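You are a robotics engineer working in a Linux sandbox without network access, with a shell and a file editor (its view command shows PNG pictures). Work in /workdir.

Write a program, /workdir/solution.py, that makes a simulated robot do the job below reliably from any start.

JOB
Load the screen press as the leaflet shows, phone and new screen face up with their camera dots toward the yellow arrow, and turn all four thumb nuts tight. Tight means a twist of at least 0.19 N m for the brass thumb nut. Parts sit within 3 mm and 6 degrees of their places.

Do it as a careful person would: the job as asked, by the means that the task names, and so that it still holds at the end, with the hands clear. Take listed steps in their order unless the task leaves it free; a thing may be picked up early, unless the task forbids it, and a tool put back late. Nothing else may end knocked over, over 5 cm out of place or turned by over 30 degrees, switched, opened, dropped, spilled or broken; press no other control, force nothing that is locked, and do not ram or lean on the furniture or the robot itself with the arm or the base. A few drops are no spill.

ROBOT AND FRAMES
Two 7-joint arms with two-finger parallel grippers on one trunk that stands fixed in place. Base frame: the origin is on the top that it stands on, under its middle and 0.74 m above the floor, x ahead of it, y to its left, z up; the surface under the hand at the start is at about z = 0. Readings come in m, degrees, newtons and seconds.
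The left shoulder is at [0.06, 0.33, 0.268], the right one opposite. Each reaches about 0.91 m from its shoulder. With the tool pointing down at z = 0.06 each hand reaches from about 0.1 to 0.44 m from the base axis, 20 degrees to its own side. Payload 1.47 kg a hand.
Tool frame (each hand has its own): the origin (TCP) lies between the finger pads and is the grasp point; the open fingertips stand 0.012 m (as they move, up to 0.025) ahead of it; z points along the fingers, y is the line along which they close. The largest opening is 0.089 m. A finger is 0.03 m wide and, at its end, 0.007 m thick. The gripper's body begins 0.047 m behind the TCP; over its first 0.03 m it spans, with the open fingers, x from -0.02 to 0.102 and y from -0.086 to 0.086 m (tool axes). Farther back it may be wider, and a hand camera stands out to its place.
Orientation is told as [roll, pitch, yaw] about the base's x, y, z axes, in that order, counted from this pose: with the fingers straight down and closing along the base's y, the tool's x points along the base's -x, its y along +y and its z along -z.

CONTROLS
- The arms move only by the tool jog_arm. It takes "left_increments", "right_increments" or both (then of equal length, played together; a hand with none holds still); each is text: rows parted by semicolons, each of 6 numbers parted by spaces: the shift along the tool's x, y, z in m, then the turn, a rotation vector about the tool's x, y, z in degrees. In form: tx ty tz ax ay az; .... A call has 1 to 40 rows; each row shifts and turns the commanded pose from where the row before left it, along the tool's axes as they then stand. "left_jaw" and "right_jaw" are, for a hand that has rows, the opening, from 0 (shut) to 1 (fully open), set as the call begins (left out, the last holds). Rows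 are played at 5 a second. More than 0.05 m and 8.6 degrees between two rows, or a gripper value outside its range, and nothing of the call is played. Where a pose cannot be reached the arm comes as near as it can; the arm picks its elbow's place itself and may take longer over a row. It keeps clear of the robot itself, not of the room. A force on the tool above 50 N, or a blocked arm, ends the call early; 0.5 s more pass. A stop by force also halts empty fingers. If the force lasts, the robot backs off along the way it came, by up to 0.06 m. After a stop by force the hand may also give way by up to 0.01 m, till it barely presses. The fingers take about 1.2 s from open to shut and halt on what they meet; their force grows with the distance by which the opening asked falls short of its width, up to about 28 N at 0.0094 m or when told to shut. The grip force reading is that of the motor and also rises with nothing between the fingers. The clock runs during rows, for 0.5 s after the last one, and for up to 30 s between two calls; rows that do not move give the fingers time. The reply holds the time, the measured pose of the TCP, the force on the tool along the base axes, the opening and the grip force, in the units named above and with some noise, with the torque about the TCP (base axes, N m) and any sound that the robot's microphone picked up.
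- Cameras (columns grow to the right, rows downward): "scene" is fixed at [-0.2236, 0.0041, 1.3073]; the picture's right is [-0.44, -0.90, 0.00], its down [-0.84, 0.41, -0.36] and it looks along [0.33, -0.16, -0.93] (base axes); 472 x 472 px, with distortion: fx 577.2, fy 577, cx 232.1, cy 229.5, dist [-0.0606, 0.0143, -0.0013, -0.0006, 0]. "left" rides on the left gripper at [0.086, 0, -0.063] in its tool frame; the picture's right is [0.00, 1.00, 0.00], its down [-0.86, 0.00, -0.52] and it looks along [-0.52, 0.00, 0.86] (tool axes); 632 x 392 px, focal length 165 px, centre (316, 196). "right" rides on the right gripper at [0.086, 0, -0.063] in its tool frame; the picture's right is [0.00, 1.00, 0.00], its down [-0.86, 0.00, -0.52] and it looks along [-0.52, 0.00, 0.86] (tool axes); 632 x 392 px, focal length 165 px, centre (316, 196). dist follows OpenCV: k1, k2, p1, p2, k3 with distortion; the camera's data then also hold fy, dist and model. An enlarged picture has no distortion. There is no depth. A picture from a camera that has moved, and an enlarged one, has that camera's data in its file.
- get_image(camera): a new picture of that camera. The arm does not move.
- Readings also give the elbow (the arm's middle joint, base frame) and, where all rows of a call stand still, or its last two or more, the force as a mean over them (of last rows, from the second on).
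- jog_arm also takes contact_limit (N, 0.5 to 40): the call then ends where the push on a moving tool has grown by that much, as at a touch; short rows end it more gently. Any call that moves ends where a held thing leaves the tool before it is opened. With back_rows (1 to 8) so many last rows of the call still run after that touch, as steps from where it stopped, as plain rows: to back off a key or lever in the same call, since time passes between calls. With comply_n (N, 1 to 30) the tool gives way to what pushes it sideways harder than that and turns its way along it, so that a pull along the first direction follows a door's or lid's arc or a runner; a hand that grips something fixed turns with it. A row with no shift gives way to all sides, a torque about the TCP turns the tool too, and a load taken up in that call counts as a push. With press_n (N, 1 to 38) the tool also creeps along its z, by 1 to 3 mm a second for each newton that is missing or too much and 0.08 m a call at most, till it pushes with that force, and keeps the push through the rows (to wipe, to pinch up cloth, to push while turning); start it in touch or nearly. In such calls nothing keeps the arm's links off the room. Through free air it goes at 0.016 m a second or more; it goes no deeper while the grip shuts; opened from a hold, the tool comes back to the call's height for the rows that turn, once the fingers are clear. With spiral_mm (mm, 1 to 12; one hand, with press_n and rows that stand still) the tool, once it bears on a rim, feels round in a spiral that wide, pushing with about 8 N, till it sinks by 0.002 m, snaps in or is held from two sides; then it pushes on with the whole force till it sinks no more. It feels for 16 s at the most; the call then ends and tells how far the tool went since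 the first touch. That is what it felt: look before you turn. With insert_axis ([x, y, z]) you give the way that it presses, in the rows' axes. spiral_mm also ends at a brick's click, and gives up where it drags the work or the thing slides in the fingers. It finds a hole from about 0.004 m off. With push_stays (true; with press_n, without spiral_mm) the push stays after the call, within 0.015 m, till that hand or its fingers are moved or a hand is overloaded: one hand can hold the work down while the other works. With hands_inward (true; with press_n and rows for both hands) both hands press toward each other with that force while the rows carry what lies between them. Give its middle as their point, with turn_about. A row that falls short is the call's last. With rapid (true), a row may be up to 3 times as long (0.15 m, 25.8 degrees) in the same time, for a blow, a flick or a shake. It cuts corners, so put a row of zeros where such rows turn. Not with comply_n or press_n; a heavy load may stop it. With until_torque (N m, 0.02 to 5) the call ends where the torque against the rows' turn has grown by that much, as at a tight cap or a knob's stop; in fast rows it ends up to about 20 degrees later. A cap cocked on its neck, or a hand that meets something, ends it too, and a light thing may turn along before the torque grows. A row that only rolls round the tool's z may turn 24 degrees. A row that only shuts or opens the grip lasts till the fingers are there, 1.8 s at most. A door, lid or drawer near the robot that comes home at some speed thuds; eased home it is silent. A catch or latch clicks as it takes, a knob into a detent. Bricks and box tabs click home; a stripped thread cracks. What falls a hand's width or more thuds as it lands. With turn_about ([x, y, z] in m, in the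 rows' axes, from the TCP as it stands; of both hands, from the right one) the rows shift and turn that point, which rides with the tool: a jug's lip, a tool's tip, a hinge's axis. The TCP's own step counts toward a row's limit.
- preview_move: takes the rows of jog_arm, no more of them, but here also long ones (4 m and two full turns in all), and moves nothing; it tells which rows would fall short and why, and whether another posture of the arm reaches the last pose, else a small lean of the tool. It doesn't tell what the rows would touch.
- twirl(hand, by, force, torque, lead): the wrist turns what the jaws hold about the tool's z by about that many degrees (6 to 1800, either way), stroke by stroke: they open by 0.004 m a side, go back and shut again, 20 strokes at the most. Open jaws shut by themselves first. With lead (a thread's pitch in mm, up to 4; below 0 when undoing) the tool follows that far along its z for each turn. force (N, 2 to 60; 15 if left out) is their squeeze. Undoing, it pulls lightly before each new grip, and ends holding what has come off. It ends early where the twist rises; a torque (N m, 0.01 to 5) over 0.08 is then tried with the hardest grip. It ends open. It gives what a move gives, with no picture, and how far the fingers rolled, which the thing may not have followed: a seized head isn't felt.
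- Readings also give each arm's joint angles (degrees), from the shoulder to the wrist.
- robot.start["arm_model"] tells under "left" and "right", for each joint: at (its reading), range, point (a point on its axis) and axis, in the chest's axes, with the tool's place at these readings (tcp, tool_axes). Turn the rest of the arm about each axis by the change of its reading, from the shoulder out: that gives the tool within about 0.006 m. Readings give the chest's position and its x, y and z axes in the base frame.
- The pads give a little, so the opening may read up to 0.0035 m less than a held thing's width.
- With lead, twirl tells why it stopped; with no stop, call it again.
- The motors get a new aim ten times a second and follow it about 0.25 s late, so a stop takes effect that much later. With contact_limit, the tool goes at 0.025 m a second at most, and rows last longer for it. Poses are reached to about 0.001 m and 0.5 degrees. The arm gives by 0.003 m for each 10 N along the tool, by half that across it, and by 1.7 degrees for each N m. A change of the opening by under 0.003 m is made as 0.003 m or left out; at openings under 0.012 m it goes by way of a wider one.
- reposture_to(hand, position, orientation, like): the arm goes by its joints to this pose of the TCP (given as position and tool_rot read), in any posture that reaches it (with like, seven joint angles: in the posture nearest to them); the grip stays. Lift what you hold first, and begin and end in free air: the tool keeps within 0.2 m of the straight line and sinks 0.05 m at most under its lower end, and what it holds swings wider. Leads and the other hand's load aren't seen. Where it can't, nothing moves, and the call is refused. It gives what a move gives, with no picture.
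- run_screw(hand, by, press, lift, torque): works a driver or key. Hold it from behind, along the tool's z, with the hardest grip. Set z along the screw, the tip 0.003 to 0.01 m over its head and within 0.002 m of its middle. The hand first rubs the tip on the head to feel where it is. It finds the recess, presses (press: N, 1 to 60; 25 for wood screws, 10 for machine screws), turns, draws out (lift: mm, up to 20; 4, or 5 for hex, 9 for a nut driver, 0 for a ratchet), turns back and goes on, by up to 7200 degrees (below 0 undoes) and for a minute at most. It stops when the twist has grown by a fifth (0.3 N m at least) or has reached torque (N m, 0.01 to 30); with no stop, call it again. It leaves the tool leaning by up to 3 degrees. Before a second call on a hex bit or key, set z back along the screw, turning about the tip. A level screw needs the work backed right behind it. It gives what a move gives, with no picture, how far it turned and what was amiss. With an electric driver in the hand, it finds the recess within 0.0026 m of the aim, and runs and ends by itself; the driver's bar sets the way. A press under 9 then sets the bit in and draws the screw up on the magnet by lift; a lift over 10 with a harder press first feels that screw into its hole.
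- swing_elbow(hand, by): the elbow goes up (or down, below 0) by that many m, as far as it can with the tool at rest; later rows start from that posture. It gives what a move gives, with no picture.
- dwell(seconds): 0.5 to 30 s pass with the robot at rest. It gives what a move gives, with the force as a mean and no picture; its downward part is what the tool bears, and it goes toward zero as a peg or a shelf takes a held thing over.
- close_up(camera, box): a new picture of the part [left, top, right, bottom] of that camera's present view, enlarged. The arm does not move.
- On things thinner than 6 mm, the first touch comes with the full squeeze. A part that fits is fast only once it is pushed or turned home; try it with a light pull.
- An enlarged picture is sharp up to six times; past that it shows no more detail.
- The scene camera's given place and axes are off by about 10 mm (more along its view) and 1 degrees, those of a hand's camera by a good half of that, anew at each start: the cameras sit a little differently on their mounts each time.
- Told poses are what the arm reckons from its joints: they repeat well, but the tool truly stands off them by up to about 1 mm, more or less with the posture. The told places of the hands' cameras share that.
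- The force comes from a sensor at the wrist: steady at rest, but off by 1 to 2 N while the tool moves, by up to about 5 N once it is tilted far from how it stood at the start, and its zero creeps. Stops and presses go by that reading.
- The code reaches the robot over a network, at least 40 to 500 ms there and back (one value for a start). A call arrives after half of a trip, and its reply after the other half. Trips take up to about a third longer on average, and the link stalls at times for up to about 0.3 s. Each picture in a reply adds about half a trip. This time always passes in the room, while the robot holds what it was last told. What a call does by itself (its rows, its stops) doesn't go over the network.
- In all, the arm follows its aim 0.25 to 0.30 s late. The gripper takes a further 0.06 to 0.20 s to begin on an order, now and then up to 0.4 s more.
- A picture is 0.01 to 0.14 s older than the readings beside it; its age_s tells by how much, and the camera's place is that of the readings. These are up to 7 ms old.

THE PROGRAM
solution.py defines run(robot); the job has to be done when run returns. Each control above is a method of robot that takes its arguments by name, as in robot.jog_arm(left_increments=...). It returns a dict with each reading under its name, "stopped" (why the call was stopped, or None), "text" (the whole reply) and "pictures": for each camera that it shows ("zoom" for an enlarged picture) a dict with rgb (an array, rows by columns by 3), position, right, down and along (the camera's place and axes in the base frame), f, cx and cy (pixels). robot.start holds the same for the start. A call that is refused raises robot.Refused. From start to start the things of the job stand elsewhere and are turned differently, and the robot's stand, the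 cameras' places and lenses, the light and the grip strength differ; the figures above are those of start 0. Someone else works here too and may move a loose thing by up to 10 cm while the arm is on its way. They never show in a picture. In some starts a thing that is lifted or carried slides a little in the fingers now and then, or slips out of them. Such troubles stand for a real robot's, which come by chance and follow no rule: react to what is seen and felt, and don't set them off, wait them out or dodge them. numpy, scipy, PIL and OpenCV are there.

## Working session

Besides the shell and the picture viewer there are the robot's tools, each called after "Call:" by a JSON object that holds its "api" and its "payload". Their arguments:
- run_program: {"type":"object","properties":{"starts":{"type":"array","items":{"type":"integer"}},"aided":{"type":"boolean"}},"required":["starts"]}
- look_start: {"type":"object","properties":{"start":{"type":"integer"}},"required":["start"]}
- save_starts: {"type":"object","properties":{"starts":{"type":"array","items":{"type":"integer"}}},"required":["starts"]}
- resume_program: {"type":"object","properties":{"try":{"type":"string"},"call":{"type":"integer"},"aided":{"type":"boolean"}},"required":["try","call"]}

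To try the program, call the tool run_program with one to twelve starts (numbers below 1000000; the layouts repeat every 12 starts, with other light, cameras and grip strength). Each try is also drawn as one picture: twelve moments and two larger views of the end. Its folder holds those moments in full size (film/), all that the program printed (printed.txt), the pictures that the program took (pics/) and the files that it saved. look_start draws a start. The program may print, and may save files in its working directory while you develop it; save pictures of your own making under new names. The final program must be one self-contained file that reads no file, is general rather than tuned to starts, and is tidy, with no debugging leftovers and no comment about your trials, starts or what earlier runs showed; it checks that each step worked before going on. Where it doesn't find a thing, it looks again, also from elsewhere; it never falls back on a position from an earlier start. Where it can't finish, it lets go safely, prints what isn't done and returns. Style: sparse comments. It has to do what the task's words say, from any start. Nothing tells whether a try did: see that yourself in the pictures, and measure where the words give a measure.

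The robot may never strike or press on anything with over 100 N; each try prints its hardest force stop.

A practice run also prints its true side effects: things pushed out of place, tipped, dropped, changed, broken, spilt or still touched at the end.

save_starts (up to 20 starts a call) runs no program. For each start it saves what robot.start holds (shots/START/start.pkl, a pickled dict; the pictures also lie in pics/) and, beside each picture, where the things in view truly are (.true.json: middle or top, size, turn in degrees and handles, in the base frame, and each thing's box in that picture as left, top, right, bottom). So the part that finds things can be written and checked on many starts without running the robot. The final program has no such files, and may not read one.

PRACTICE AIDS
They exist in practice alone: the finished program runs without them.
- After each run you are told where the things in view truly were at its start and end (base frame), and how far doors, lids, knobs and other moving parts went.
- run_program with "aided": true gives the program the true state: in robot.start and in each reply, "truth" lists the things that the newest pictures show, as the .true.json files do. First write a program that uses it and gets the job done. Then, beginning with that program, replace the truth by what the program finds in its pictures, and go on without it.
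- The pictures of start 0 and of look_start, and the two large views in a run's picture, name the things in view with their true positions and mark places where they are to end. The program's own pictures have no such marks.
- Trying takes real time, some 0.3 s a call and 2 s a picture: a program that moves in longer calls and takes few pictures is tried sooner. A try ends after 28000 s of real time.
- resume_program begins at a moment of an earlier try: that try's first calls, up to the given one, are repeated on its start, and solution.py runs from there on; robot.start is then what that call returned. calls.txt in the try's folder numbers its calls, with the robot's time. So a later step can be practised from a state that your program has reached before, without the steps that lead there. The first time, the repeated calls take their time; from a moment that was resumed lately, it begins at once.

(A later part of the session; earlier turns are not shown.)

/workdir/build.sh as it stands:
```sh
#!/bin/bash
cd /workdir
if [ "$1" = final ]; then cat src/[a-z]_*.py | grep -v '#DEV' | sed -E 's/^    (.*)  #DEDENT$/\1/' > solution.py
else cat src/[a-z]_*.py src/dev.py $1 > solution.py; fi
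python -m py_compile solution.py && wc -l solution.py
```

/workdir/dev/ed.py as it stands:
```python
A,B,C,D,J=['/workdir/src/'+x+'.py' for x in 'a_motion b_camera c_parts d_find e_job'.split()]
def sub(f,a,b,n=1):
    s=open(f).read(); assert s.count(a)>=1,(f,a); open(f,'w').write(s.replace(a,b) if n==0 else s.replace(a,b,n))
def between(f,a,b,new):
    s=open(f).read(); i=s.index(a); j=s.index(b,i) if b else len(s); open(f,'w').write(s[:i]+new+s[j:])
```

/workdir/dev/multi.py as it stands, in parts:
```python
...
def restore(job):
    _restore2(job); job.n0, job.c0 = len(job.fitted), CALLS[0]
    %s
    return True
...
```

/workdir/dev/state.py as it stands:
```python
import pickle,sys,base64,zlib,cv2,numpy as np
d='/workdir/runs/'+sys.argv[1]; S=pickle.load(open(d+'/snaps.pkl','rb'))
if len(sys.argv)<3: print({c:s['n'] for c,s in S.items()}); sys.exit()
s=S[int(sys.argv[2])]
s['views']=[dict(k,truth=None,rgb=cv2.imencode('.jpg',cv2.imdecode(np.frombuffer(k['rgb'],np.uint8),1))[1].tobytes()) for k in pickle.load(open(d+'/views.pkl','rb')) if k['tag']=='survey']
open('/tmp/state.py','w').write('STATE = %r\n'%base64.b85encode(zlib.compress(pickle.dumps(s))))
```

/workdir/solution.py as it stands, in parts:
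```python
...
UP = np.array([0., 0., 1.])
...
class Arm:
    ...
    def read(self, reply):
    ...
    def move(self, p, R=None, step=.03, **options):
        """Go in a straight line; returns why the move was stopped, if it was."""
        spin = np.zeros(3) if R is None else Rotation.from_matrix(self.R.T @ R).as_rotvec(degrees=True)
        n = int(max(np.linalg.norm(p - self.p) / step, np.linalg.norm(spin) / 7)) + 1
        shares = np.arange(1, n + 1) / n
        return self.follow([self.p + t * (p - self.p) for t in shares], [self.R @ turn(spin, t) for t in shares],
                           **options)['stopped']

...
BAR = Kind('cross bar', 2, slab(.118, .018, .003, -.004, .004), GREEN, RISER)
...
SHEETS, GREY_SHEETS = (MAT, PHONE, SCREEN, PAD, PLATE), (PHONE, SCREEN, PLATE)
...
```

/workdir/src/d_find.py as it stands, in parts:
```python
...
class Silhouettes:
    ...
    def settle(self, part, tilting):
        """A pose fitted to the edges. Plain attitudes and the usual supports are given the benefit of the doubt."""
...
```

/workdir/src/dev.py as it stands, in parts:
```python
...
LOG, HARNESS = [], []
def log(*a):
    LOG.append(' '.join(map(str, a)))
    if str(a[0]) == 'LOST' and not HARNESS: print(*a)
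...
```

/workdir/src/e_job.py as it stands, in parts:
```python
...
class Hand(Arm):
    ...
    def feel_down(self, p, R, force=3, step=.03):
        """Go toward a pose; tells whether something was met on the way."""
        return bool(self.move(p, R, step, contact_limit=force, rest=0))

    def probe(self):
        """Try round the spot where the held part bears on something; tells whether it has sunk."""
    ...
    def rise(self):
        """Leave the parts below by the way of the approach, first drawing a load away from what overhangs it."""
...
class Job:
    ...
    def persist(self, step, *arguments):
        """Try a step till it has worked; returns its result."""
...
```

```bash
cd /workdir; cp /tmp/state.py /tmp/h.py; cat >> /tmp/h.py <<'EOF'
def work(self):
    restore(self)
    seat = Job.seat
    shifts = [np.array([0.001, 0, 0]), np.array([0, -.0025, 0])]
    lower = Job.lower
    def shifted(job, arm, p, R):
        d = shifts.pop(0) if shifts else np.zeros(3)
        arm.settle(arm.p + d, R, .0004)
        return lower(job, arm, p + d, R)
    Job.lower = shifted
    for _ in range(2):
        self.persist(self.advance)
    print('\n'.join(l[:150] for l in LOG))
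Job.work = work
EOF
./build.sh /tmp/h.py
```

```text
2288 solution.py
```

Call:
{"api": "resume_program", "payload": {"try": "048_start313", "call": 573}}

```text
start 313: the program ran to its end; ended at 1037 s after 172 calls; force stops 0; side effects: none; picture: runs/051_start313/film.png
truly, at the start (base frame, m): blue bed mat middle [0.18, -0.038, 0.015], turned -77.0 degrees; purple phone body middle [0.16, 0.05, 0.017], turned -77.0 degrees; new glass screen middle [0.191, -0.292, 0.014], turned -89.0 degrees; yellow cushion pad middle [0.192, -0.382, 0.015], turned -89.0 degrees; silver pressure plate middle [0.193, -0.472, 0.017], turned -89.0 degrees; red stop peg middle [0.287, 0.178, 0.016], turned 96.0 degrees; white spacer sleeve middle [0.399, 0.087, 0.012], turned 40.0 degrees; red stop peg middle [0.367, -0.127, 0.016], turned -165.0 degrees; white spacer sleeve middle [0.231, 0.165, 0.012], turned 122.0 degrees; red stop peg middle [0.304, 0.118, 0.016], turned 75.0 degrees; white spacer sleeve middle [0.334, 0.153, 0.012], turned -42.0 degrees; red stop peg middle [0.409, -0.086, 0.016], turned 143.0 degrees; white spacer sleeve middle [0.387, -0.187, 0.012], turned -34.0 degrees; green cross bar middle [0.298, -0.343, 0.017], turned -91.0 degrees; green cross bar middle [0.34, -0.343, 0.017], turned -91.0 degrees; orange job token middle [0.146, 0.139, 0.016], turned -93.0 degrees
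truly, at the end (base frame, m): blue bed mat middle [0.232, -0.171, 0.018], turned -89.0 degrees; purple phone body middle [0.23, -0.172, 0.023], turned -89.0 degrees; new glass screen middle [0.231, -0.17, 0.028], turned -90.0 degrees; yellow cushion pad middle [0.231, -0.172, 0.031], turned -89.0 degrees; silver pressure plate middle [0.232, -0.172, 0.037], turned -89.0 degrees; red stop peg middle [0.297, -0.153, 0.022], turned 66.0 degrees; white spacer sleeve middle [0.277, -0.22, 0.028], turned 154.0 degrees; red stop peg middle [0.164, -0.19, 0.022], turned -140.0 degrees; white spacer sleeve middle [0.275, -0.123, 0.028], turned 56.0 degrees; red stop peg middle [0.256, -0.137, 0.022], turned -7.0 degrees; white spacer sleeve middle [0.185, -0.124, 0.028], turned 38.0 degrees; red stop peg middle [0.205, -0.206, 0.022], turned 139.0 degrees; white spacer sleeve middle [0.186, -0.221, 0.028], turned 156.0 degrees; green cross bar middle [0.276, -0.171, 0.045], turned -89.0 degrees; green cross bar middle [0.185, -0.172, 0.045], turned -89.0 degrees; orange job token middle [0.146, 0.139, 0.016], turned -93.0 degrees
0.3412 -0.3442  0.0151] [-0.3  1.  -1.1] 0.8 2 1
  near [-91.  -0.   0.] [-0.3 -0.5  0.2] 0.68 [-0.  -0.  -0.3] 0.75 [110. -41. -94. 143. 122. -51. -30.]
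   held [-0.9 -1.2 -0.2] [-0.   0.2 -0.1] 0.69 0.0179
   held [-1.8 -1.1  3. ] [-0.   0.2 -0.2] 0.76 0.0179
   mark 0 [-1.2 -0.8] 0.91
   lower True [-0.5 -0.3 20.7] [-1.1 -0.3  0.2]
   probe [-0.3  0.2 -0.2] [-0.9  0.1  0.2]
   probe [ 1.9 -0.2  0.9] [0.  0.1 0.3]
   probe [0.8 1.8 0.5] [-0.4  0.   0.3]
   probe [-1.3  0.9 -0.7] [-1.3  0.   0. ]
   probe [-1.9  0.2 -0.3] [-0.8 -0.1 -1.1]
   probe [ 0.  -1.   0.6] [-0.9  0.3  0.2]
   probe [ 0.  -1.4  0.5] [-0.6  0.5  0. ]
   probe [ 3.1 -0.3  0.5] [-0.3 -0.4  0. ]
   probe [2.8 2.  0.8] [ 0.1 -0.1 -0.4]
   probe [0.7 2.4 0.6] [-0.2  0.  -0.9]
   probe [-1.2  3.2  0.7] [-0.6  0.  -0.3]
   probe [-2.2  0.9 -1.2] [-0.7  0.  -1.4]
   probe [-2.6  0.2 -5.6] [-0.2  0.  -0.8]
   lower True [-2.8  0.3 -1.2] [0.6 0.1 1.2]
  seated -90 [127. -14. -65. 154. 156. -34.  -8.]
  check cross bar [-1.8 -1.2 -0.2] 1.2 0.63 True
cross bar [ 0.299 -0.345  0.015] [0. 0. 1.] 0.77 try 1 call 645
  seen right [ 0.299  -0.3436  0.0152] [-0.3  1.2 -0.3] 0.81 2 1
  near [-91.  -0.   0.] [-0.3 -0.5  0.2] 0.69 [-0.  -0.  -0.3] 0.76 [101. -39. -86. 152. 123. -48. -26.]
   held [-0.6 -1.3 -0.2] [ 0.   1.8 -0.1] 0.72 0.0179
   held [-2.2 -1.1  0.8] [-0.  -1.5 -0.1] 0.73 0.0179
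   mark 1 [-0.4  1.2] 0.84
   lower True [ 0.  -0.6 20.4] [-0.  -0.2  1.7]
   probe [ 0.1  0.  -0.1] [-0.5 -0.2 -0.7]
   probe [0.5 0.1 0.1] [ 0.2  0.  -0.6]
   probe [ 1.   1.3 -0.1] [-0.8  0.1  0.1]
   probe [-0.7  0.6 -0.1] [-0.3  0.6  0. ]
   probe [-0.9  0.  -0.1] [-0.2  0.  -0.6]
   probe [-0.9 -1.2 -0.2] [-0.1  0.2  0. ]
   probe [ 0.6 -0.9  0. ] [-0.6  0.5 -0.4]
   probe [ 2.8 -0.2  0.1] [-0.3 -0.2 -0.4]
   probe [ 2.4  1.9 -0.1] [-0.5  0.3  0. ]
   probe [ 1.1  3.1 -0.2] [-0.7  0.  -0.2]
   probe [-1.4  3.1 -1.9] [ 0.1  0.5 -0.8]
   probe [-1.6  0.9 -0.3] [-0.6 -0.2 -0.5]
   probe [-2.9  0.3  0.3] [-0.5  0.4 -0.1]
   probe [-2.  -1.8 -0.1] [-0.4  0.  -0.6]
   probe [-1.2 -2.2 -0.2] [-0.6 -0.1 -0.3]
   probe [ 0.7 -2.4 -0.1] [-0.3 -0.3 -0.6]
   probe [ 2.5 -1.6  0.2] [-0.4 -0.1 -0.2]
   held [-1.3 -1.1  3.1] [-0.  -1.1 -0.1] 0.72 0.0179
   mark 1 [0.  1.6] 0.83
   lower True [-0.6  0.2 20.2] [ 0.1 -0.4  1.2]
   probe [ 0.5  0.5 -5.4] [-2.4  2.4 -0.4]
   lower True [-0.   0.9  4. ] [-0.5  1.  -0.3]
  seated -90 [145. -26. -94. 143. 139. -43.  -8.]
  check cross bar [-0.4 -0.5 -0.3] 1.5 0.64 True
Counter()
```

```bash
cd /workdir; cat > /tmp/e3.py <<'EOF'
exec(open('/workdir/dev/ed.py').read())
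between(J,'    def probe(self):','    def rise(self):','''    def bears(self):
        """Whether a touch was a true one, in that a second, slow try gets no deeper."""
        p, R = self.pose
        self.move(p + .002 * UP, R)
        self.feel_down(p - .005 * UP, R, 3, .001)
        log('   bears', ((self.p - p) * 1e3).round(1), self.force.round(1))  #DEV
        return self.p[2] > p[2] - .0015

''')
between(J,'            if kind is BAR:  # a spiral','            if met and kind not in SHEETS','''            if kind is BAR and arm.p[2] - p[2] < .012:
                arm.feel_down(p, R, 2, .001)  # it is on its studs, and feeling round would drag the plate
                break
            if kind is BAR and not arm.bears():
                continue
''')
EOF
python /tmp/e3.py; sed -n '/    def lower/,/# -------- checking/p' src/e_job.py; diff <(cat old/src_050/[a-z]_*.py) <(cat src/[a-z]_*.py) | cut -c1-170; ./build.sh final; grep -nE 'TAG|KEPT|CALLS|log\(|DEV|truth' solution.py; awk 'length>140' solution.py | wc -l; python -m pyflakes solution.py 2>/dev/null | head; cp solution.py old/final_052.py; cp -r src old/src_052
```

```text
    def lower(self, arm, p, R):
        """Lower a held part, feeling for its way in; tells whether it got home, given that it may have slid."""
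        kind, aim = arm.held.kind, p - .004 * UP
        arm.rest()
        idle = arm.force
        for _ in range(4):
            met = arm.feel_down(aim, R)
            if not arm.grips_still():
                raise Trouble('the %s has slipped out' % kind.name)
            push = (arm.force - idle) * [1, 1, 0]
            log('   lower', met, ((arm.p - p) * 1e3).round(1), (arm.force - idle).round(1))  #DEV
            if kind is BAR and arm.p[2] - p[2] < .012:
                arm.feel_down(p, R, 2, .001)  # it is on its studs, and feeling round would drag the plate
                break
            if kind is BAR and not arm.bears():
                continue
            if met and kind not in SHEETS and arm.p[2] - p[2] > .0005:
                arm.jog([np.zeros(6)] * 2, press_n=8, spiral_mm=5, insert_axis=(-arm.R[2]).tolist())
                log('   spiral', ((arm.p - p) * 1e3).round(1), arm.force.round(1), str(arm.reply['stopped'])[30:60])  #DEV
                break
            if arm.p[2] - p[2] < .003 or np.linalg.norm(push) < .6:
                break
            aim[:2] = arm.p[:2] + .0008 * unit(push)[:2]
            arm.move(np.r_[aim[:2], arm.p[2] + .001], R)
        return arm.p[2] - p[2] < SLIDE

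    # -------- checking
913c913
<     if (np.linalg.norm(tones[:, 1:], axis=1) < .27).mean() < .7:
---
>     if (np.linalg.norm(tones[:, 1:], axis=1) < (.4 if kind.label else .27)).mean() < .7:
932,936c932,939
<     """Whether the tip of a peg stands out of its hole."""
<     tip = peg.at(np.outer(np.linspace(.009, .0135, 4), UP))
<     log('  peg', [(round(heading(view.p - peg.p)), int(has_hue(view.sample(view.pixel(tip)), RED, .3, .35).sum())) for view in views])  #DEV
<     return any(has_hue(view.sample(view.pixel(tip)), RED, .3, .35).sum() > 2 for view in views
<                if np.linalg.norm((view.p - peg.p)[:2]) > .45 * (view.p - peg.p)[2])
---
>     """Whether the tip of a peg stands out of its hole or, seen from above, the hole is filled."""
>     def red(view):
>         steep = np.linalg.norm((view.p - peg.p)[:2]) < .47 * (view.p - peg.p)[2]
>         axis = peg.at(np.outer(np.linspace(-.0055, -.003, 4) if steep else np.linspace(.009, .0135, 4), UP))
>         return has_hue(view.sample(view.pixel(axis)), RED, .3, .35).sum()
> 
>     log('  peg', [(round(heading(view.p - peg.p)), int(red(view))) for view in views])  #DEV
>     return any(red(view) > 2 for view in views)
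1153c1156
< SMALL_LEANS, LARGE_LEANS = (5, -5, 9, -9), (0, 9, -9, 20, -20, 28, -30, -42, -55, -62)
---
> SMALL_LEANS, LARGE_LEANS = (5, -5, 9, -9), (0, 9, -9, 20, -20, 28, -30, 40, -42, -55, -62)
1204c1207,1208
<     for side, lean, shift, share in itertools.product(sides, leans, shifts, shares):
---
>     corners = (1, 0, -1) if kind.round else (1,)
>     for side, lean, shift, share, way in itertools.product(sides, leans, shifts, shares, corners):
1207c1211
<         corner = .012 * np.clip(lean / 35, -1, 1) if abs(lean) > 10 else .007 * (kind is SLEEVE)
---
>         corner = way * .012 * np.clip(lean / 35, -1, 1) if abs(lean) > 10 else .007 * (kind is SLEEVE)
1210c1214,1215
<         yield abs(lean) / 10 + abs(shift) * 80 + slant, grip_pose(part, R, aim, corner, floor)
---
>         if way == 1 or abs(lean) > 10:
>             yield abs(lean) / 10 + abs(shift) * 80 + slant + 2 * (1 - way), grip_pose(part, R, aim, corner, floor)
1380a1386,1393
>     def bears(self):
>         """Whether a touch was a true one, in that a second, slow try gets no deeper."""
>         p, R = self.pose
>         self.move(p + .002 * UP, R)
>         self.feel_down(p - .005 * UP, R, 3, .001)
>         log('   bears', ((self.p - p) * 1e3).round(1), self.force.round(1))  #DEV
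>         return self.p[2] > p[2] - .0015
> 
1774c1787
<         probing = part.astray and lowest_point(way, width) < part.foot + .002
---
>         probing = part.astray and lowest_point(way, width) < part.foot + .002 and self.floor_under(part) < BED + .001
1893a1907
>         unfound = [p for other, p in self.last_seen.items() if other is not kind and self.lacks(other) > 0]
1898a1913
>             targets.sort(key=lambda target: any(np.linalg.norm((target.p - p)[:2]) < .1 for p in unfound))
1989a2005,2006
>             if kind is BAR and not arm.bears():
>                 continue
2160 solution.py
482:        logs = np.log(cv2.GaussianBlur(self.rgb * self.eye.gains, (0, 0), .7) + 8)
0
```

Call:
{"api": "run_program", "payload": {"starts": [336,337,338,339,340,341,342,343,344,345,346,347], "aided": false}}

```text
start 336: the program ran to its end; ended at 2017 s after 1069 calls; force stops 0; side effects: none; picture: runs/052_start336/film.png
truly, at the start (base frame, m): blue bed mat middle [0.158, -0.048, 0.015], turned -97.0 degrees; purple phone body middle [0.169, 0.041, 0.017], turned -97.0 degrees; new glass screen middle [0.204, -0.288, 0.014], turned -88.0 degrees; yellow cushion pad middle [0.207, -0.378, 0.015], turned -88.0 degrees; silver pressure plate middle [0.209, -0.468, 0.017], turned -88.0 degrees; red stop peg middle [0.144, 0.192, 0.016], turned 143.0 degrees; white spacer sleeve middle [0.41, 0.131, 0.012], turned -44.0 degrees; red stop peg middle [0.35, 0.111, 0.016], turned 143.0 degrees; white spacer sleeve middle [0.367, -0.12, 0.012], turned -63.0 degrees; red stop peg middle [0.41, 0.028, 0.016], turned -141.0 degrees; white spacer sleeve middle [0.397, -0.194, 0.012], turned 171.0 degrees; red stop peg middle [0.068,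 -0.218, 0.016], turned -106.0 degrees; white spacer sleeve middle [0.284, 0.131, 0.012], turned 174.0 degrees; green cross bar middle [0.311, -0.332, 0.017], turned -90.0 degrees; green cross bar middle [0.353, -0.332, 0.017], turned -90.0 degrees; orange job token middle [0.187, 0.144, 0.016], turned -82.0 degrees
truly, at the end (base frame, m): blue bed mat middle [0.231, -0.172, 0.018], turned -90.0 degrees; purple phone body middle [0.232, -0.173, 0.023], turned -90.0 degrees; new glass screen middle [0.233, -0.172, 0.028], turned -90.0 degrees; yellow cushion pad middle [0.231, -0.17, 0.031], turned -90.0 degrees; silver pressure plate middle [0.232, -0.171, 0.037], turned -90.0 degrees; white spacer sleeve middle [0.187, -0.122, 0.028], turned -89.0 degrees; red stop peg middle [0.258, -0.138, 0.022], turned 45.0 degrees; white spacer sleeve middle [0.277, -0.221, 0.028], turned 87.0 degrees; red stop peg middle [0.206, -0.206, 0.022], turned -57.0 degrees; white spacer sleeve middle [0.187, -0.221, 0.028], turned 2.0 degrees; red stop peg middle [0.165, -0.19, 0.022], turned -146.0 degrees; white spacer sleeve middle [0.277, -0.122, 0.028], turned 58.0 degrees; green cross bar middle [0.277, -0.172, 0.045], turned -90.0 degrees; green cross bar middle [0.187, -0.172, 0.045], turned -90.0 degrees; orange job token middle [0.152, -0.13, 0.019], turned -78.0 degrees; brass thumb nut middle [0.187, -0.221, 0.055], turned -52.0 degrees

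start 337: the program ran to its end; ended at 2033 s after 979 calls; force stops 0; side effects: none; picture: runs/052_start337/film.png
truly, at the start (base frame, m): blue bed mat middle [0.18, -0.038, 0.015], turned -77.0 degrees; purple phone body middle [0.16, 0.05, 0.017], turned -77.0 degrees; new glass screen middle [0.191, -0.292, 0.014], turned -89.0 degrees; yellow cushion pad middle [0.192, -0.382, 0.015], turned -89.0 degrees; silver pressure plate middle [0.193, -0.472, 0.017], turned -89.0 degrees; red stop peg middle [0.287, 0.178, 0.016], turned 96.0 degrees; white spacer sleeve middle [0.399, 0.087, 0.012], turned 40.0 degrees; red stop peg middle [0.367, -0.127, 0.016], turned -165.0 degrees; white spacer sleeve middle [0.231, 0.165, 0.012], turned 122.0 degrees; red stop peg middle [0.304, 0.118, 0.016], turned 75.0 degrees; white spacer sleeve middle [0.334, 0.153, 0.012], turned -42.0 degrees; red stop peg middle [0.409, -0.086, 0.016], turned 143.0 degrees; white spacer sleeve middle [0.387, -0.187, 0.012], turned -34.0 degrees; green cross bar middle [0.298, -0.343, 0.017], turned -91.0 degrees; green cross bar middle [0.34, -0.343, 0.017], turned -91.0 degrees; orange job token middle [0.146, 0.139, 0.016], turned -93.0 degrees
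truly, at the end (base frame, m): blue bed mat middle [0.232, -0.172, 0.018], turned -90.0 degrees; purple phone body middle [0.231, -0.172, 0.023], turned -90.0 degrees; new glass screen middle [0.231, -0.172, 0.028], turned -90.0 degrees; yellow cushion pad middle [0.233, -0.172, 0.031], turned -90.0 degrees; silver pressure plate middle [0.233, -0.171, 0.037], turned -90.0 degrees; red stop peg middle [0.299, -0.154, 0.022], turned 43.0 degrees; white spacer sleeve middle [0.277, -0.221, 0.028], turned -178.0 degrees; red stop peg middle [0.165, -0.19, 0.022], turned -143.0 degrees; white spacer sleeve middle [0.277, -0.122, 0.028], turned 134.0 degrees; red stop peg middle [0.258, -0.138, 0.022], turned -5.0 degrees; white spacer sleeve middle [0.187, -0.123, 0.028], turned -66.0 degrees; red stop peg middle [0.206, -0.206, 0.022], turned 137.0 degrees; white spacer sleeve middle [0.187, -0.22, 0.028], turned 156.0 degrees; green cross bar middle [0.276, -0.172, 0.045], turned -90.0 degrees; green cross bar middle [0.187, -0.172, 0.045], turned -90.0 degrees; orange job token middle [0.152, -0.13, 0.019], turned -122.0 degrees

start 338: the program ran to its end; ended at 2145 s after 1074 calls; force stops 0; side effects: none; picture: runs/052_start338/film.png
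truly, at the start (base frame, m): blue bed mat middle [0.192, -0.042, 0.015], turned -90.0 degrees; purple phone body middle [0.192, 0.048, 0.017], turned -90.0 degrees; new glass screen middle [0.196, -0.318, 0.014], turned -91.0 degrees; yellow cushion pad middle [0.194, -0.408, 0.015], turned -91.0 degrees; silver pressure plate middle [0.192, -0.498, 0.017], turned -91.0 degrees; white spacer sleeve middle [0.197, 0.182, 0.012], turned -122.0 degrees; white spacer sleeve middle [0.143, 0.258, 0.012], turned -56.0 degrees; red stop peg middle [0.437, 0.121, 0.016], turned 4.0 degrees; white spacer sleeve middle [0.406, 0.068, 0.012], turned 43.0 degrees; white spacer sleeve middle [0.374, -0.219, 0.012], turned -68.0 degrees; green cross bar middle [0.309, -0.321, 0.017], turned -94.0 degrees; green cross bar middle [0.351, -0.324, 0.017], turned -94.0 degrees; orange job token middle [0.082, 0.068, 0.016], turned -107.0 degrees; brass thumb nut middle [0.437, -0.381, 0.007], turned 83.0 degrees; brass thumb nut middle [-0.013, -0.218, 0.007], turned -101.0 degrees; brass thumb nut middle [0.323, -0.437, 0.012], turned 121.0 degrees
truly, at the end (base frame, m): blue bed mat middle [0.232, -0.172, 0.018], turned -90.0 degrees; purple phone body middle [0.231, -0.172, 0.023], turned -90.0 degrees; new glass screen middle [0.233, -0.171, 0.028], turned -90.0 degrees; yellow cushion pad middle [0.232, -0.171, 0.031], turned -90.0 degrees; silver pressure plate middle [0.233, -0.171, 0.037], turned -90.0 degrees; white spacer sleeve middle [0.187, -0.122, 0.028], turned 40.0 degrees; red stop peg middle [0.165, -0.19, 0.022], turned 50.0 degrees; white spacer sleeve middle [0.277, -0.221, 0.028], turned 158.0 degrees; red stop peg middle [0.206, -0.205, 0.022], turned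 -36.0 degrees; white spacer sleeve middle [0.187, -0.221, 0.028], turned 137.0 degrees; green cross bar middle [0.276, -0.171, 0.045], turned -90.0 degrees; green cross bar middle [0.186, -0.171, 0.045], turned -90.0 degrees; orange job token middle [0.152, -0.13, 0.019], turned -147.0 degrees; brass thumb nut middle [0.187, -0.123, 0.055], turned 116.0 degrees; brass thumb nut middle [0.277, -0.123, 0.055], turned 159.0 degrees; brass thumb nut middle [0.277, -0.221, 0.055], turned 132.0 degrees

start 339: the program ran to its end; ended at 1988 s after 1001 calls; force stops 0; side effects: none; picture: runs/052_start339/film.png
truly, at the start (base frame, m): blue bed mat middle [0.149, -0.043, 0.015], turned -99.0 degrees; purple phone body middle [0.164, 0.046, 0.017], turned -99.0 degrees; new glass screen middle [0.185, -0.285, 0.014], turned -90.0 degrees; yellow cushion pad middle [0.185, -0.375, 0.015], turned -90.0 degrees; silver pressure plate middle [0.186, -0.465, 0.017], turned -90.0 degrees; red stop peg middle [0.397, -0.095, 0.016], turned -47.0 degrees; white spacer sleeve middle [0.436, 0.146, 0.012], turned 135.0 degrees; red stop peg middle [0.401, -0.257, 0.016], turned 118.0 degrees; white spacer sleeve middle [0.271, -0.058, 0.012], turned -147.0 degrees; red stop peg middle [0.415, 0.008, 0.016], turned -9.0 degrees; white spacer sleeve middle [0.314, 0.219, 0.012], turned 121.0 degrees; red stop peg middle [0.402, 0.06, 0.016], turned -92.0 degrees; white spacer sleeve middle [0.4, -0.148, 0.012], turned -17.0 degrees; green cross bar middle [0.296, -0.334, 0.017], turned -86.0 degrees; green cross bar middle [0.337, -0.331, 0.017], turned -86.0 degrees; orange job token middle [0.343, 0.159, 0.016], turned -80.0 degrees
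truly, at the end (base frame, m): blue bed mat middle [0.232, -0.173, 0.018], turned -90.0 degrees; purple phone body middle [0.232, -0.173, 0.023], turned -90.0 degrees; new glass screen middle [0.233, -0.172, 0.028], turned -90.0 degrees; yellow cushion pad middle [0.231, -0.172, 0.031], turned -90.0 degrees; silver pressure plate middle [0.233, -0.173, 0.037], turned -90.0 degrees; red stop peg middle [0.206, -0.206, 0.022], turned -25.0 degrees; white spacer sleeve middle [0.187, -0.123, 0.028], turned 85.0 degrees; red stop peg middle [0.165, -0.19, 0.022], turned 158.0 degrees; white spacer sleeve middle [0.276, -0.221, 0.028], turned -3.0 degrees; white spacer sleeve middle [0.277, -0.124, 0.028], turned 117.0 degrees; white spacer sleeve middle [0.187, -0.221, 0.028], turned 175.0 degrees; green cross bar middle [0.187, -0.172, 0.045], turned -90.0 degrees; green cross bar middle [0.276, -0.173, 0.045], turned -90.0 degrees; orange job token middle [0.153, -0.13, 0.019], turned -89.0 degrees; brass thumb nut middle [0.277, -0.123, 0.055], turned 99.0 degrees; brass thumb nut middle [0.187, -0.123, 0.055], turned -158.0 degrees

start 340: the program ran to its end; ended at 2166 s after 1076 calls; force stops 0; side effects: none; picture: runs/052_start340/film.png
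truly, at the start (base frame, m): blue bed mat middle [0.192, -0.042, 0.015], turned -90.0 degrees; purple phone body middle [0.192, 0.048, 0.017], turned -90.0 degrees; new glass screen middle [0.195, -0.319, 0.014], turned -88.0 degrees; yellow cushion pad middle [0.198, -0.409, 0.015], turned -88.0 degrees; silver pressure plate middle [0.201, -0.499, 0.017], turned -88.0 degrees; red stop peg middle [0.355, -0.101, 0.016], turned 157.0 degrees; white spacer sleeve middle [0.001, -0.093, 0.012], turned 72.0 degrees; red stop peg middle [0.453, 0.07, 0.016], turned 65.0 degrees; white spacer sleeve middle [0.4, 0.111, 0.012], turned 138.0 degrees; red stop peg middle [0.377, -0.147, 0.016], turned -130.0 degrees; white spacer sleeve middle [0.23, 0.201, 0.012], turned -171.0 degrees; red stop peg middle [0.193, 0.211, 0.016], turned -45.0 degrees; white spacer sleeve middle [0.407, -0.127, 0.012], turned -102.0 degrees; green cross bar middle [0.32, -0.329, 0.017], turned -84.0 degrees; green cross bar middle [0.362, -0.324, 0.017], turned -84.0 degrees; orange job token middle [0.14, 0.151, 0.016], turned -80.0 degrees
truly, at the end (base frame, m): blue bed mat middle [0.232, -0.172, 0.018], turned -90.0 degrees; purple phone body middle [0.232, -0.173, 0.023], turned -90.0 degrees; new glass screen middle [0.232, -0.172, 0.028], turned -90.0 degrees; yellow cushion pad middle [0.232, -0.172, 0.031], turned -90.0 degrees; silver pressure plate middle [0.233, -0.173, 0.037], turned -90.0 degrees; red stop peg middle [0.165, -0.19, 0.022], turned 170.0 degrees; white spacer sleeve middle [0.186, -0.123, 0.028], turned 98.0 degrees; red stop peg middle [0.298, -0.155, 0.022], turned -130.0 degrees; white spacer sleeve middle [0.276, -0.123, 0.028], turned 22.0 degrees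; red stop peg middle [0.258, -0.139, 0.022], turned -163.0 degrees; white spacer sleeve middle [0.187, -0.222, 0.028], turned 91.0 degrees; green cross bar middle [0.187, -0.171, 0.045], turned -90.0 degrees; green cross bar middle [0.277, -0.173, 0.045], turned -90.0 degrees; orange job token middle [0.152, -0.13, 0.019], turned -89.0 degrees; brass thumb nut middle [0.187, -0.221, 0.055], turned 92.0 degrees; brass thumb nut middle [0.277, -0.221, 0.055], turned 46.0 degrees

start 341: the program ran to its end; ended at 1946 s after 1019 calls; force stops 0; side effects: none; picture: runs/052_start341/film.png
truly, at the start (base frame, m): blue bed mat middle [0.194, -0.057, 0.015], turned -88.0 degrees; purple phone body middle [0.191, 0.033, 0.017], turned -88.0 degrees; new glass screen middle [0.192, -0.302, 0.014], turned -90.0 degrees; yellow cushion pad middle [0.192, -0.392, 0.015], turned -90.0 degrees; silver pressure plate middle [0.192, -0.482, 0.017], turned -90.0 degrees; white spacer sleeve middle [0.391, -0.243, 0.012], turned 28.0 degrees; red stop peg middle [0.369, -0.142, 0.016], turned 75.0 degrees; white spacer sleeve middle [0.088, 0.098, 0.012], turned 96.0 degrees; red stop peg middle [0.355, -0.211, 0.016], turned -55.0 degrees; white spacer sleeve middle [0.339, 0.095, 0.017], turned 125.0 degrees; red stop peg middle [0.306, -0.078, 0.016], turned 171.0 degrees; white spacer sleeve middle [0.41, -0.29, 0.012], turned -179.0 degrees; green cross bar middle [0.311, -0.332, 0.017], turned -90.0 degrees; green cross bar middle [0.353, -0.332, 0.017], turned -90.0 degrees; orange job token middle [0.289, 0.165, 0.016], turned -98.0 degrees; brass thumb nut middle [0.079, -0.216, 0.007], turned 161.0 degrees
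truly, at the end (base frame, m): blue bed mat middle [0.231, -0.172, 0.018], turned -90.0 degrees; purple phone body middle [0.231, -0.173, 0.023], turned -90.0 degrees; new glass screen middle [0.231, -0.171, 0.028], turned -90.0 degrees; yellow cushion pad middle [0.231, -0.171, 0.031], turned -90.0 degrees; silver pressure plate middle [0.232, -0.173, 0.037], turned -90.0 degrees; red stop peg middle [0.206, -0.206, 0.022], turned 8.0 degrees; white spacer sleeve middle [0.276, -0.221, 0.028], turned -146.0 degrees; red stop peg middle [0.258, -0.138, 0.022], turned -8.0 degrees; red stop peg middle [0.165, -0.19, 0.022], turned -18.0 degrees; white spacer sleeve middle [0.187, -0.123, 0.028], turned 89.0 degrees; red stop peg middle [0.298, -0.154, 0.022], turned 160.0 degrees; white spacer sleeve middle [0.187, -0.221, 0.028], turned 26.0 degrees; green cross bar middle [0.276, -0.172, 0.045], turned -90.0 degrees; green cross bar middle [0.186, -0.171, 0.045], turned -90.0 degrees; orange job token middle [0.152, -0.129, 0.019], turned -108.0 degrees; brass thumb nut middle [0.277, -0.123, 0.055], turned -96.0 degrees

start 342: the program ran to its end; ended at 2188 s after 1126 calls; force stops 0; side effects: none; picture: runs/052_start342/film.png
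truly, at the start (base frame, m): blue bed mat middle [0.13, -0.029, 0.015], turned -95.0 degrees; purple phone body middle [0.137, 0.061, 0.017], turned -95.0 degrees; new glass screen middle [0.188, -0.299, 0.014], turned -88.0 degrees; yellow cushion pad middle [0.192, -0.389, 0.015], turned -88.0 degrees; silver pressure plate middle [0.196, -0.479, 0.017], turned -88.0 degrees; red stop peg middle [0.418, -0.008, 0.016], turned -38.0 degrees; white spacer sleeve middle [0.239, -0.008, 0.012], turned 97.0 degrees; red stop peg middle [0.422, -0.04, 0.016], turned 74.0 degrees; white spacer sleeve middle [0.405, 0.09, 0.012], turned 79.0 degrees; red stop peg middle [0.416, -0.251, 0.016], turned 66.0 degrees; white spacer sleeve middle [0.423, -0.317, 0.012], turned 174.0 degrees; red stop peg middle [0.408, -0.104, 0.016], turned -17.0 degrees; white spacer sleeve middle [0.134, 0.153, 0.012], turned 119.0 degrees; green cross bar middle [0.312, -0.363, 0.017], turned -85.0 degrees; green cross bar middle [0.353, -0.36, 0.017], turned -85.0 degrees; orange job token middle [0.252, 0.124, 0.016], turned -108.0 degrees
truly, at the end (base frame, m): blue bed mat middle [0.231, -0.171, 0.018], turned -90.0 degrees; purple phone body middle [0.232, -0.171, 0.023], turned -90.0 degrees; new glass screen middle [0.234, -0.171, 0.028], turned -89.0 degrees; yellow cushion pad middle [0.232, -0.171, 0.031], turned -89.0 degrees; silver pressure plate middle [0.232, -0.172, 0.037], turned -89.0 degrees; red stop peg middle [0.299, -0.154, 0.022], turned -52.0 degrees; white spacer sleeve middle [0.277, -0.221, 0.028], turned -132.0 degrees; red stop peg middle [0.258, -0.138, 0.022], turned -9.0 degrees; white spacer sleeve middle [0.187, -0.123, 0.028], turned 42.0 degrees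; red stop peg middle [0.165, -0.19, 0.022], turned 117.0 degrees; white spacer sleeve middle [0.187, -0.221, 0.028], turned 37.0 degrees; red stop peg middle [0.206, -0.205, 0.022], turned 23.0 degrees; green cross bar middle [0.188, -0.172, 0.045], turned -90.0 degrees; green cross bar middle [0.277, -0.172, 0.045], turned -90.0 degrees; orange job token middle [0.151, -0.129, 0.019], turned -103.0 degrees; brass thumb nut middle [0.277, -0.221, 0.055], turned 86.0 degrees

start 343: the program ran to its end; ended at 2940 s after 1416 calls; force stops 0; side effects: none; picture: runs/052_start343/film.png
truly, at the start (base frame, m): blue bed mat middle [0.192, -0.042, 0.015], turned -90.0 degrees; purple phone body middle [0.192, 0.048, 0.017], turned -90.0 degrees; new glass screen middle [0.192, -0.302, 0.014], turned -90.0 degrees; yellow cushion pad middle [0.192, -0.392, 0.015], turned -90.0 degrees; silver pressure plate middle [0.192, -0.482, 0.017], turned -90.0 degrees; red stop peg middle [0.285, 0.121, 0.016], turned 177.0 degrees; white spacer sleeve middle [0.387, -0.215, 0.012], turned 132.0 degrees; white spacer sleeve middle [0.084, -0.024, 0.012], turned 150.0 degrees; white spacer sleeve middle [0.234, 0.117, 0.012], turned 165.0 degrees; white spacer sleeve middle [0.412, 0.011, 0.012], turned 8.0 degrees; green cross bar middle [0.352, -0.326, 0.017], turned -104.0 degrees; green cross bar middle [0.393, -0.336, 0.017], turned -104.0 degrees; orange job token middle [0.279, 0.185, 0.016], turned -122.0 degrees; brass thumb nut middle [0.024, -0.197, 0.007], turned -18.0 degrees; brass thumb nut middle [0.336, -0.635, 0.007], turned -115.0 degrees; brass thumb nut middle [0.34, -0.563, 0.007], turned 20.0 degrees
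truly, at the end (base frame, m): purple phone body middle [0.231, -0.172, 0.023], turned -89.0 degrees; yellow cushion pad middle [0.23, -0.171, 0.031], turned -89.0 degrees; silver pressure plate middle [0.231, -0.172, 0.037], turned -89.0 degrees; red stop peg middle [0.257, -0.138, 0.022], turned 64.0 degrees; white spacer sleeve middle [0.187, -0.222, 0.028], turned -27.0 degrees; white spacer sleeve middle [0.277, -0.221, 0.028], turned -172.0 degrees; green cross bar middle [0.276, -0.173, 0.045], turned -90.0 degrees; green cross bar middle [0.187, -0.173, 0.045], turned -89.0 degrees; orange job token middle [0.279, 0.185, 0.016], turned -122.0 degrees; brass thumb nut middle [0.275, -0.123, 0.055], turned -133.0 degrees; brass thumb nut middle [0.185, -0.124, 0.055], turned -3.0 degrees; brass thumb nut middle [0.187, -0.222, 0.055], turned -52.0 degrees; brass thumb nut middle [0.277, -0.221, 0.055], turned 49.0 degrees; right layer rest middle [0.192, -0.392, 0.007], turned -90.0 degrees; clamp rest middle [0.358, -0.389, 0.007], turned -104.0 degrees; token rest middle [0.279, 0.185, 0.009], turned -122.0 degrees
Stopped: no job token is to be found where it can be gripped. Not done: 1 x job token.

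start 344: the program ran to its end; ended at 2125 s after 1099 calls; force stops 0; side effects: none; picture: runs/052_start344/film.png
truly, at the start (base frame, m): blue bed mat middle [0.166, -0.048, 0.015], turned -98.0 degrees; purple phone body middle [0.178, 0.041, 0.017], turned -98.0 degrees; new glass screen middle [0.192, -0.302, 0.014], turned -90.0 degrees; yellow cushion pad middle [0.192, -0.392, 0.015], turned -90.0 degrees; silver pressure plate middle [0.192, -0.482, 0.017], turned -90.0 degrees; red stop peg middle [0.406, -0.195, 0.016], turned 41.0 degrees; white spacer sleeve middle [0.219, 0.257, 0.012], turned -44.0 degrees; red stop peg middle [0.393, -0.227, 0.016], turned 47.0 degrees; white spacer sleeve middle [0.396, -0.096, 0.012], turned 115.0 degrees; red stop peg middle [0.325, 0.104, 0.021], turned 5.0 degrees; white spacer sleeve middle [0.366, -0.174, 0.012], turned 102.0 degrees; red stop peg middle [0.42, -0.346, 0.016], turned 39.0 degrees; white spacer sleeve middle [0.467, 0.035, 0.012], turned 154.0 degrees; green cross bar middle [0.31, -0.324, 0.017], turned -90.0 degrees; green cross bar middle [0.352, -0.323, 0.017], turned -90.0 degrees; orange job token middle [0.219, 0.169, 0.016], turned -95.0 degrees
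truly, at the end (base frame, m): blue bed mat middle [0.231, -0.172, 0.018], turned -90.0 degrees; purple phone body middle [0.231, -0.172, 0.023], turned -90.0 degrees; new glass screen middle [0.232, -0.171, 0.028], turned -91.0 degrees; yellow cushion pad middle [0.232, -0.172, 0.031], turned -90.0 degrees; silver pressure plate middle [0.232, -0.173, 0.037], turned -90.0 degrees; red stop peg middle [0.206, -0.206, 0.022], turned 96.0 degrees; red stop peg middle [0.299, -0.154, 0.022], turned 66.0 degrees; white spacer sleeve middle [0.277, -0.221, 0.028], turned -92.0 degrees; red stop peg middle [0.258, -0.138, 0.022], turned 34.0 degrees; white spacer sleeve middle [0.187, -0.221, 0.028], turned -105.0 degrees; red stop peg middle [0.165, -0.19, 0.022], turned 99.0 degrees; white spacer sleeve middle [0.187, -0.123, 0.028], turned 89.0 degrees; green cross bar middle [0.278, -0.171, 0.045], turned -90.0 degrees; green cross bar middle [0.188, -0.172, 0.045], turned -90.0 degrees; orange job token middle [0.152, -0.13, 0.019], turned -105.0 degrees; brass thumb nut middle [0.277, -0.221, 0.055], turned -129.0 degrees

start 345: the program ran to its end; ended at 3264 s after 1609 calls; force stops 0; side effects: none; picture: runs/052_start345/film.png
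truly, at the start (base frame, m): blue bed mat middle [0.192, -0.042, 0.015], turned -90.0 degrees; purple phone body middle [0.192, 0.048, 0.017], turned -90.0 degrees; new glass screen middle [0.192, -0.302, 0.014], turned -90.0 degrees; yellow cushion pad middle [0.192, -0.392, 0.015], turned -90.0 degrees; silver pressure plate middle [0.192, -0.482, 0.017], turned -90.0 degrees; red stop peg middle [0.379, -0.145, 0.016], turned -96.0 degrees; white spacer sleeve middle [0.399, -0.049, 0.017], turned 103.0 degrees; red stop peg middle [0.284, 0.137, 0.016], turned 170.0 degrees; white spacer sleeve middle [0.408, -0.181, 0.012], turned -119.0 degrees; red stop peg middle [0.367, -0.112, 0.016], turned 49.0 degrees; white spacer sleeve middle [0.028, -0.139, 0.012], turned -3.0 degrees; red stop peg middle [0.174, 0.198, 0.016], turned -7.0 degrees; white spacer sleeve middle [0.057, -0.193, 0.012], turned -172.0 degrees; green cross bar middle [0.305, -0.324, 0.017], turned -85.0 degrees; green cross bar middle [0.346, -0.32, 0.017], turned -85.0 degrees; orange job token middle [0.226, 0.181, 0.016], turned -92.0 degrees
truly, at the end (base frame, m): blue bed mat middle [0.231, -0.172, 0.018], turned -90.0 degrees; purple phone body middle [0.232, -0.173, 0.023], turned -90.0 degrees; new glass screen middle [0.233, -0.17, 0.028], turned -91.0 degrees; yellow cushion pad middle [0.234, -0.171, 0.031], turned -91.0 degrees; silver pressure plate middle [0.234, -0.173, 0.037], turned -91.0 degrees; red stop peg middle [0.165, -0.19, 0.022], turned -75.0 degrees; white spacer sleeve middle [0.277, -0.123, 0.028], turned 158.0 degrees; red stop peg middle [0.258, -0.138, 0.022], turned 81.0 degrees; white spacer sleeve middle [0.276, -0.221, 0.028], turned 135.0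 degrees; red stop peg middle [0.206, -0.206, 0.022], turned 45.0 degrees; green cross bar middle [0.186, -0.172, 0.045], turned -90.0 degrees; green cross bar middle [0.277, -0.172, 0.045], turned -90.0 degrees; orange job token middle [0.226, 0.181, 0.016], turned -92.0 degrees; brass thumb nut middle [0.187, -0.221, 0.055], turned -155.0 degrees; brass thumb nut middle [0.277, -0.123, 0.055], turned 89.0 degrees; brass thumb nut middle [0.277, -0.221, 0.055], turned -117.0 degrees
Stopped: no job token is to be found where it can be gripped. Not done: 1 x job token.

start 346: the program ran to its end; ended at 2107 s after 1079 calls; force stops 0; side effects: none; picture: runs/052_start346/film.png
truly, at the start (base frame, m): blue bed mat middle [0.195, -0.041, 0.015], turned -91.0 degrees; purple phone body middle [0.198, 0.049, 0.017], turned -91.0 degrees; new glass screen middle [0.195, -0.295, 0.014], turned -92.0 degrees; yellow cushion pad middle [0.192, -0.384, 0.015], turned -92.0 degrees; silver pressure plate middle [0.188, -0.474, 0.017], turned -92.0 degrees; white spacer sleeve middle [0.099, -0.069, 0.012], turned 10.0 degrees; red stop peg middle [0.298, 0.224, 0.016], turned -61.0 degrees; white spacer sleeve middle [0.041, 0.109, 0.012], turned -167.0 degrees; red stop peg middle [0.332, 0.119, 0.016], turned 155.0 degrees; white spacer sleeve middle [0.405, 0.084, 0.012], turned 166.0 degrees; green cross bar middle [0.303, -0.337, 0.017], turned -90.0 degrees; green cross bar middle [0.345, -0.337, 0.017], turned -90.0 degrees; orange job token middle [0.295, 0.174, 0.016], turned -78.0 degrees; brass thumb nut middle [0.398, -0.523, 0.007], turned 166.0 degrees; brass thumb nut middle [0.294, -0.577, 0.007], turned 69.0 degrees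; brass thumb nut middle [0.133, -0.579, 0.007], turned 55.0 degrees
truly, at the end (base frame, m): blue bed mat middle [0.232, -0.172, 0.018], turned -90.0 degrees; purple phone body middle [0.231, -0.173, 0.023], turned -90.0 degrees; new glass screen middle [0.232, -0.172, 0.028], turned -90.0 degrees; yellow cushion pad middle [0.232, -0.173, 0.031], turned -90.0 degrees; silver pressure plate middle [0.232, -0.173, 0.037], turned -90.0 degrees; red stop peg middle [0.206, -0.206, 0.022], turned 120.0 degrees; white spacer sleeve middle [0.187, -0.221, 0.028], turned 170.0 degrees; red stop peg middle [0.298, -0.154, 0.022], turned -92.0 degrees; white spacer sleeve middle [0.187, -0.123, 0.028], turned 136.0 degrees; red stop peg middle [0.258, -0.139, 0.022], turned 44.0 degrees; red stop peg middle [0.165, -0.19, 0.022], turned 132.0 degrees; white spacer sleeve middle [0.277, -0.222, 0.028], turned -80.0 degrees; green cross bar middle [0.186, -0.172, 0.045], turned -90.0 degrees; green cross bar middle [0.276, -0.172, 0.045], turned -90.0 degrees; orange job token middle [0.152, -0.13, 0.019], turned -87.0 degrees; brass thumb nut middle [0.187, -0.123, 0.055], turned -140.0 degrees

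start 347: the program ran to its end; ended at 2351 s after 1274 calls; force stops 0; side effects: none; picture: runs/052_start347/film.png
truly, at the start (base frame, m): blue bed mat middle [0.177, -0.055, 0.015], turned -90.0 degrees; purple phone body middle [0.177, 0.035, 0.017], turned -90.0 degrees; new glass screen middle [0.192, -0.302, 0.014], turned -90.0 degrees; yellow cushion pad middle [0.192, -0.392, 0.015], turned -90.0 degrees; silver pressure plate middle [0.192, -0.482, 0.017], turned -90.0 degrees; red stop peg middle [0.396, -0.201, 0.016], turned -71.0 degrees; white spacer sleeve middle [0.368, -0.135, 0.012], turned -15.0 degrees; red stop peg middle [0.401, 0.182, 0.016], turned 76.0 degrees; white spacer sleeve middle [0.271, 0.162, 0.012], turned -125.0 degrees; white spacer sleeve middle [0.219, 0.148, 0.012], turned -3.0 degrees; red stop peg middle [0.396, -0.01, 0.016], turned 108.0 degrees; white spacer sleeve middle [0.366, -0.199, 0.012], turned 76.0 degrees; green cross bar middle [0.35, -0.328, 0.017], turned -89.0 degrees; green cross bar middle [0.392, -0.327, 0.017], turned -89.0 degrees; orange job token middle [0.124, 0.167, 0.016], turned -76.0 degrees; brass thumb nut middle [0.081, -0.146, 0.007], turned 148.0 degrees
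truly, at the end (base frame, m): blue bed mat middle [0.231, -0.172, 0.018], turned -90.0 degrees; purple phone body middle [0.231, -0.172, 0.023], turned -90.0 degrees; new glass screen middle [0.232, -0.172, 0.028], turned -90.0 degrees; yellow cushion pad middle [0.231, -0.173, 0.031], turned -90.0 degrees; silver pressure plate middle [0.233, -0.173, 0.037], turned -91.0 degrees; red stop peg middle [0.165, -0.19, 0.022], turned -45.0 degrees; white spacer sleeve middle [0.187, -0.221, 0.028], turned 180.0 degrees; red stop peg middle [0.299, -0.154, 0.022], turned 38.0 degrees; white spacer sleeve middle [0.186, -0.123, 0.028], turned -169.0 degrees; red stop peg middle [0.258, -0.139, 0.022], turned -152.0 degrees; white spacer sleeve middle [0.277, -0.221, 0.028], turned -170.0 degrees; red stop peg middle [0.206, -0.206, 0.022], turned -163.0 degrees; white spacer sleeve middle [0.277, -0.123, 0.028], turned 56.0 degrees; green cross bar middle [0.187, -0.173, 0.045], turned -90.0 degrees; green cross bar middle [0.277, -0.172, 0.045], turned -90.0 degrees; orange job token middle [0.152, -0.13, 0.019], turned -101.0 degrees
```

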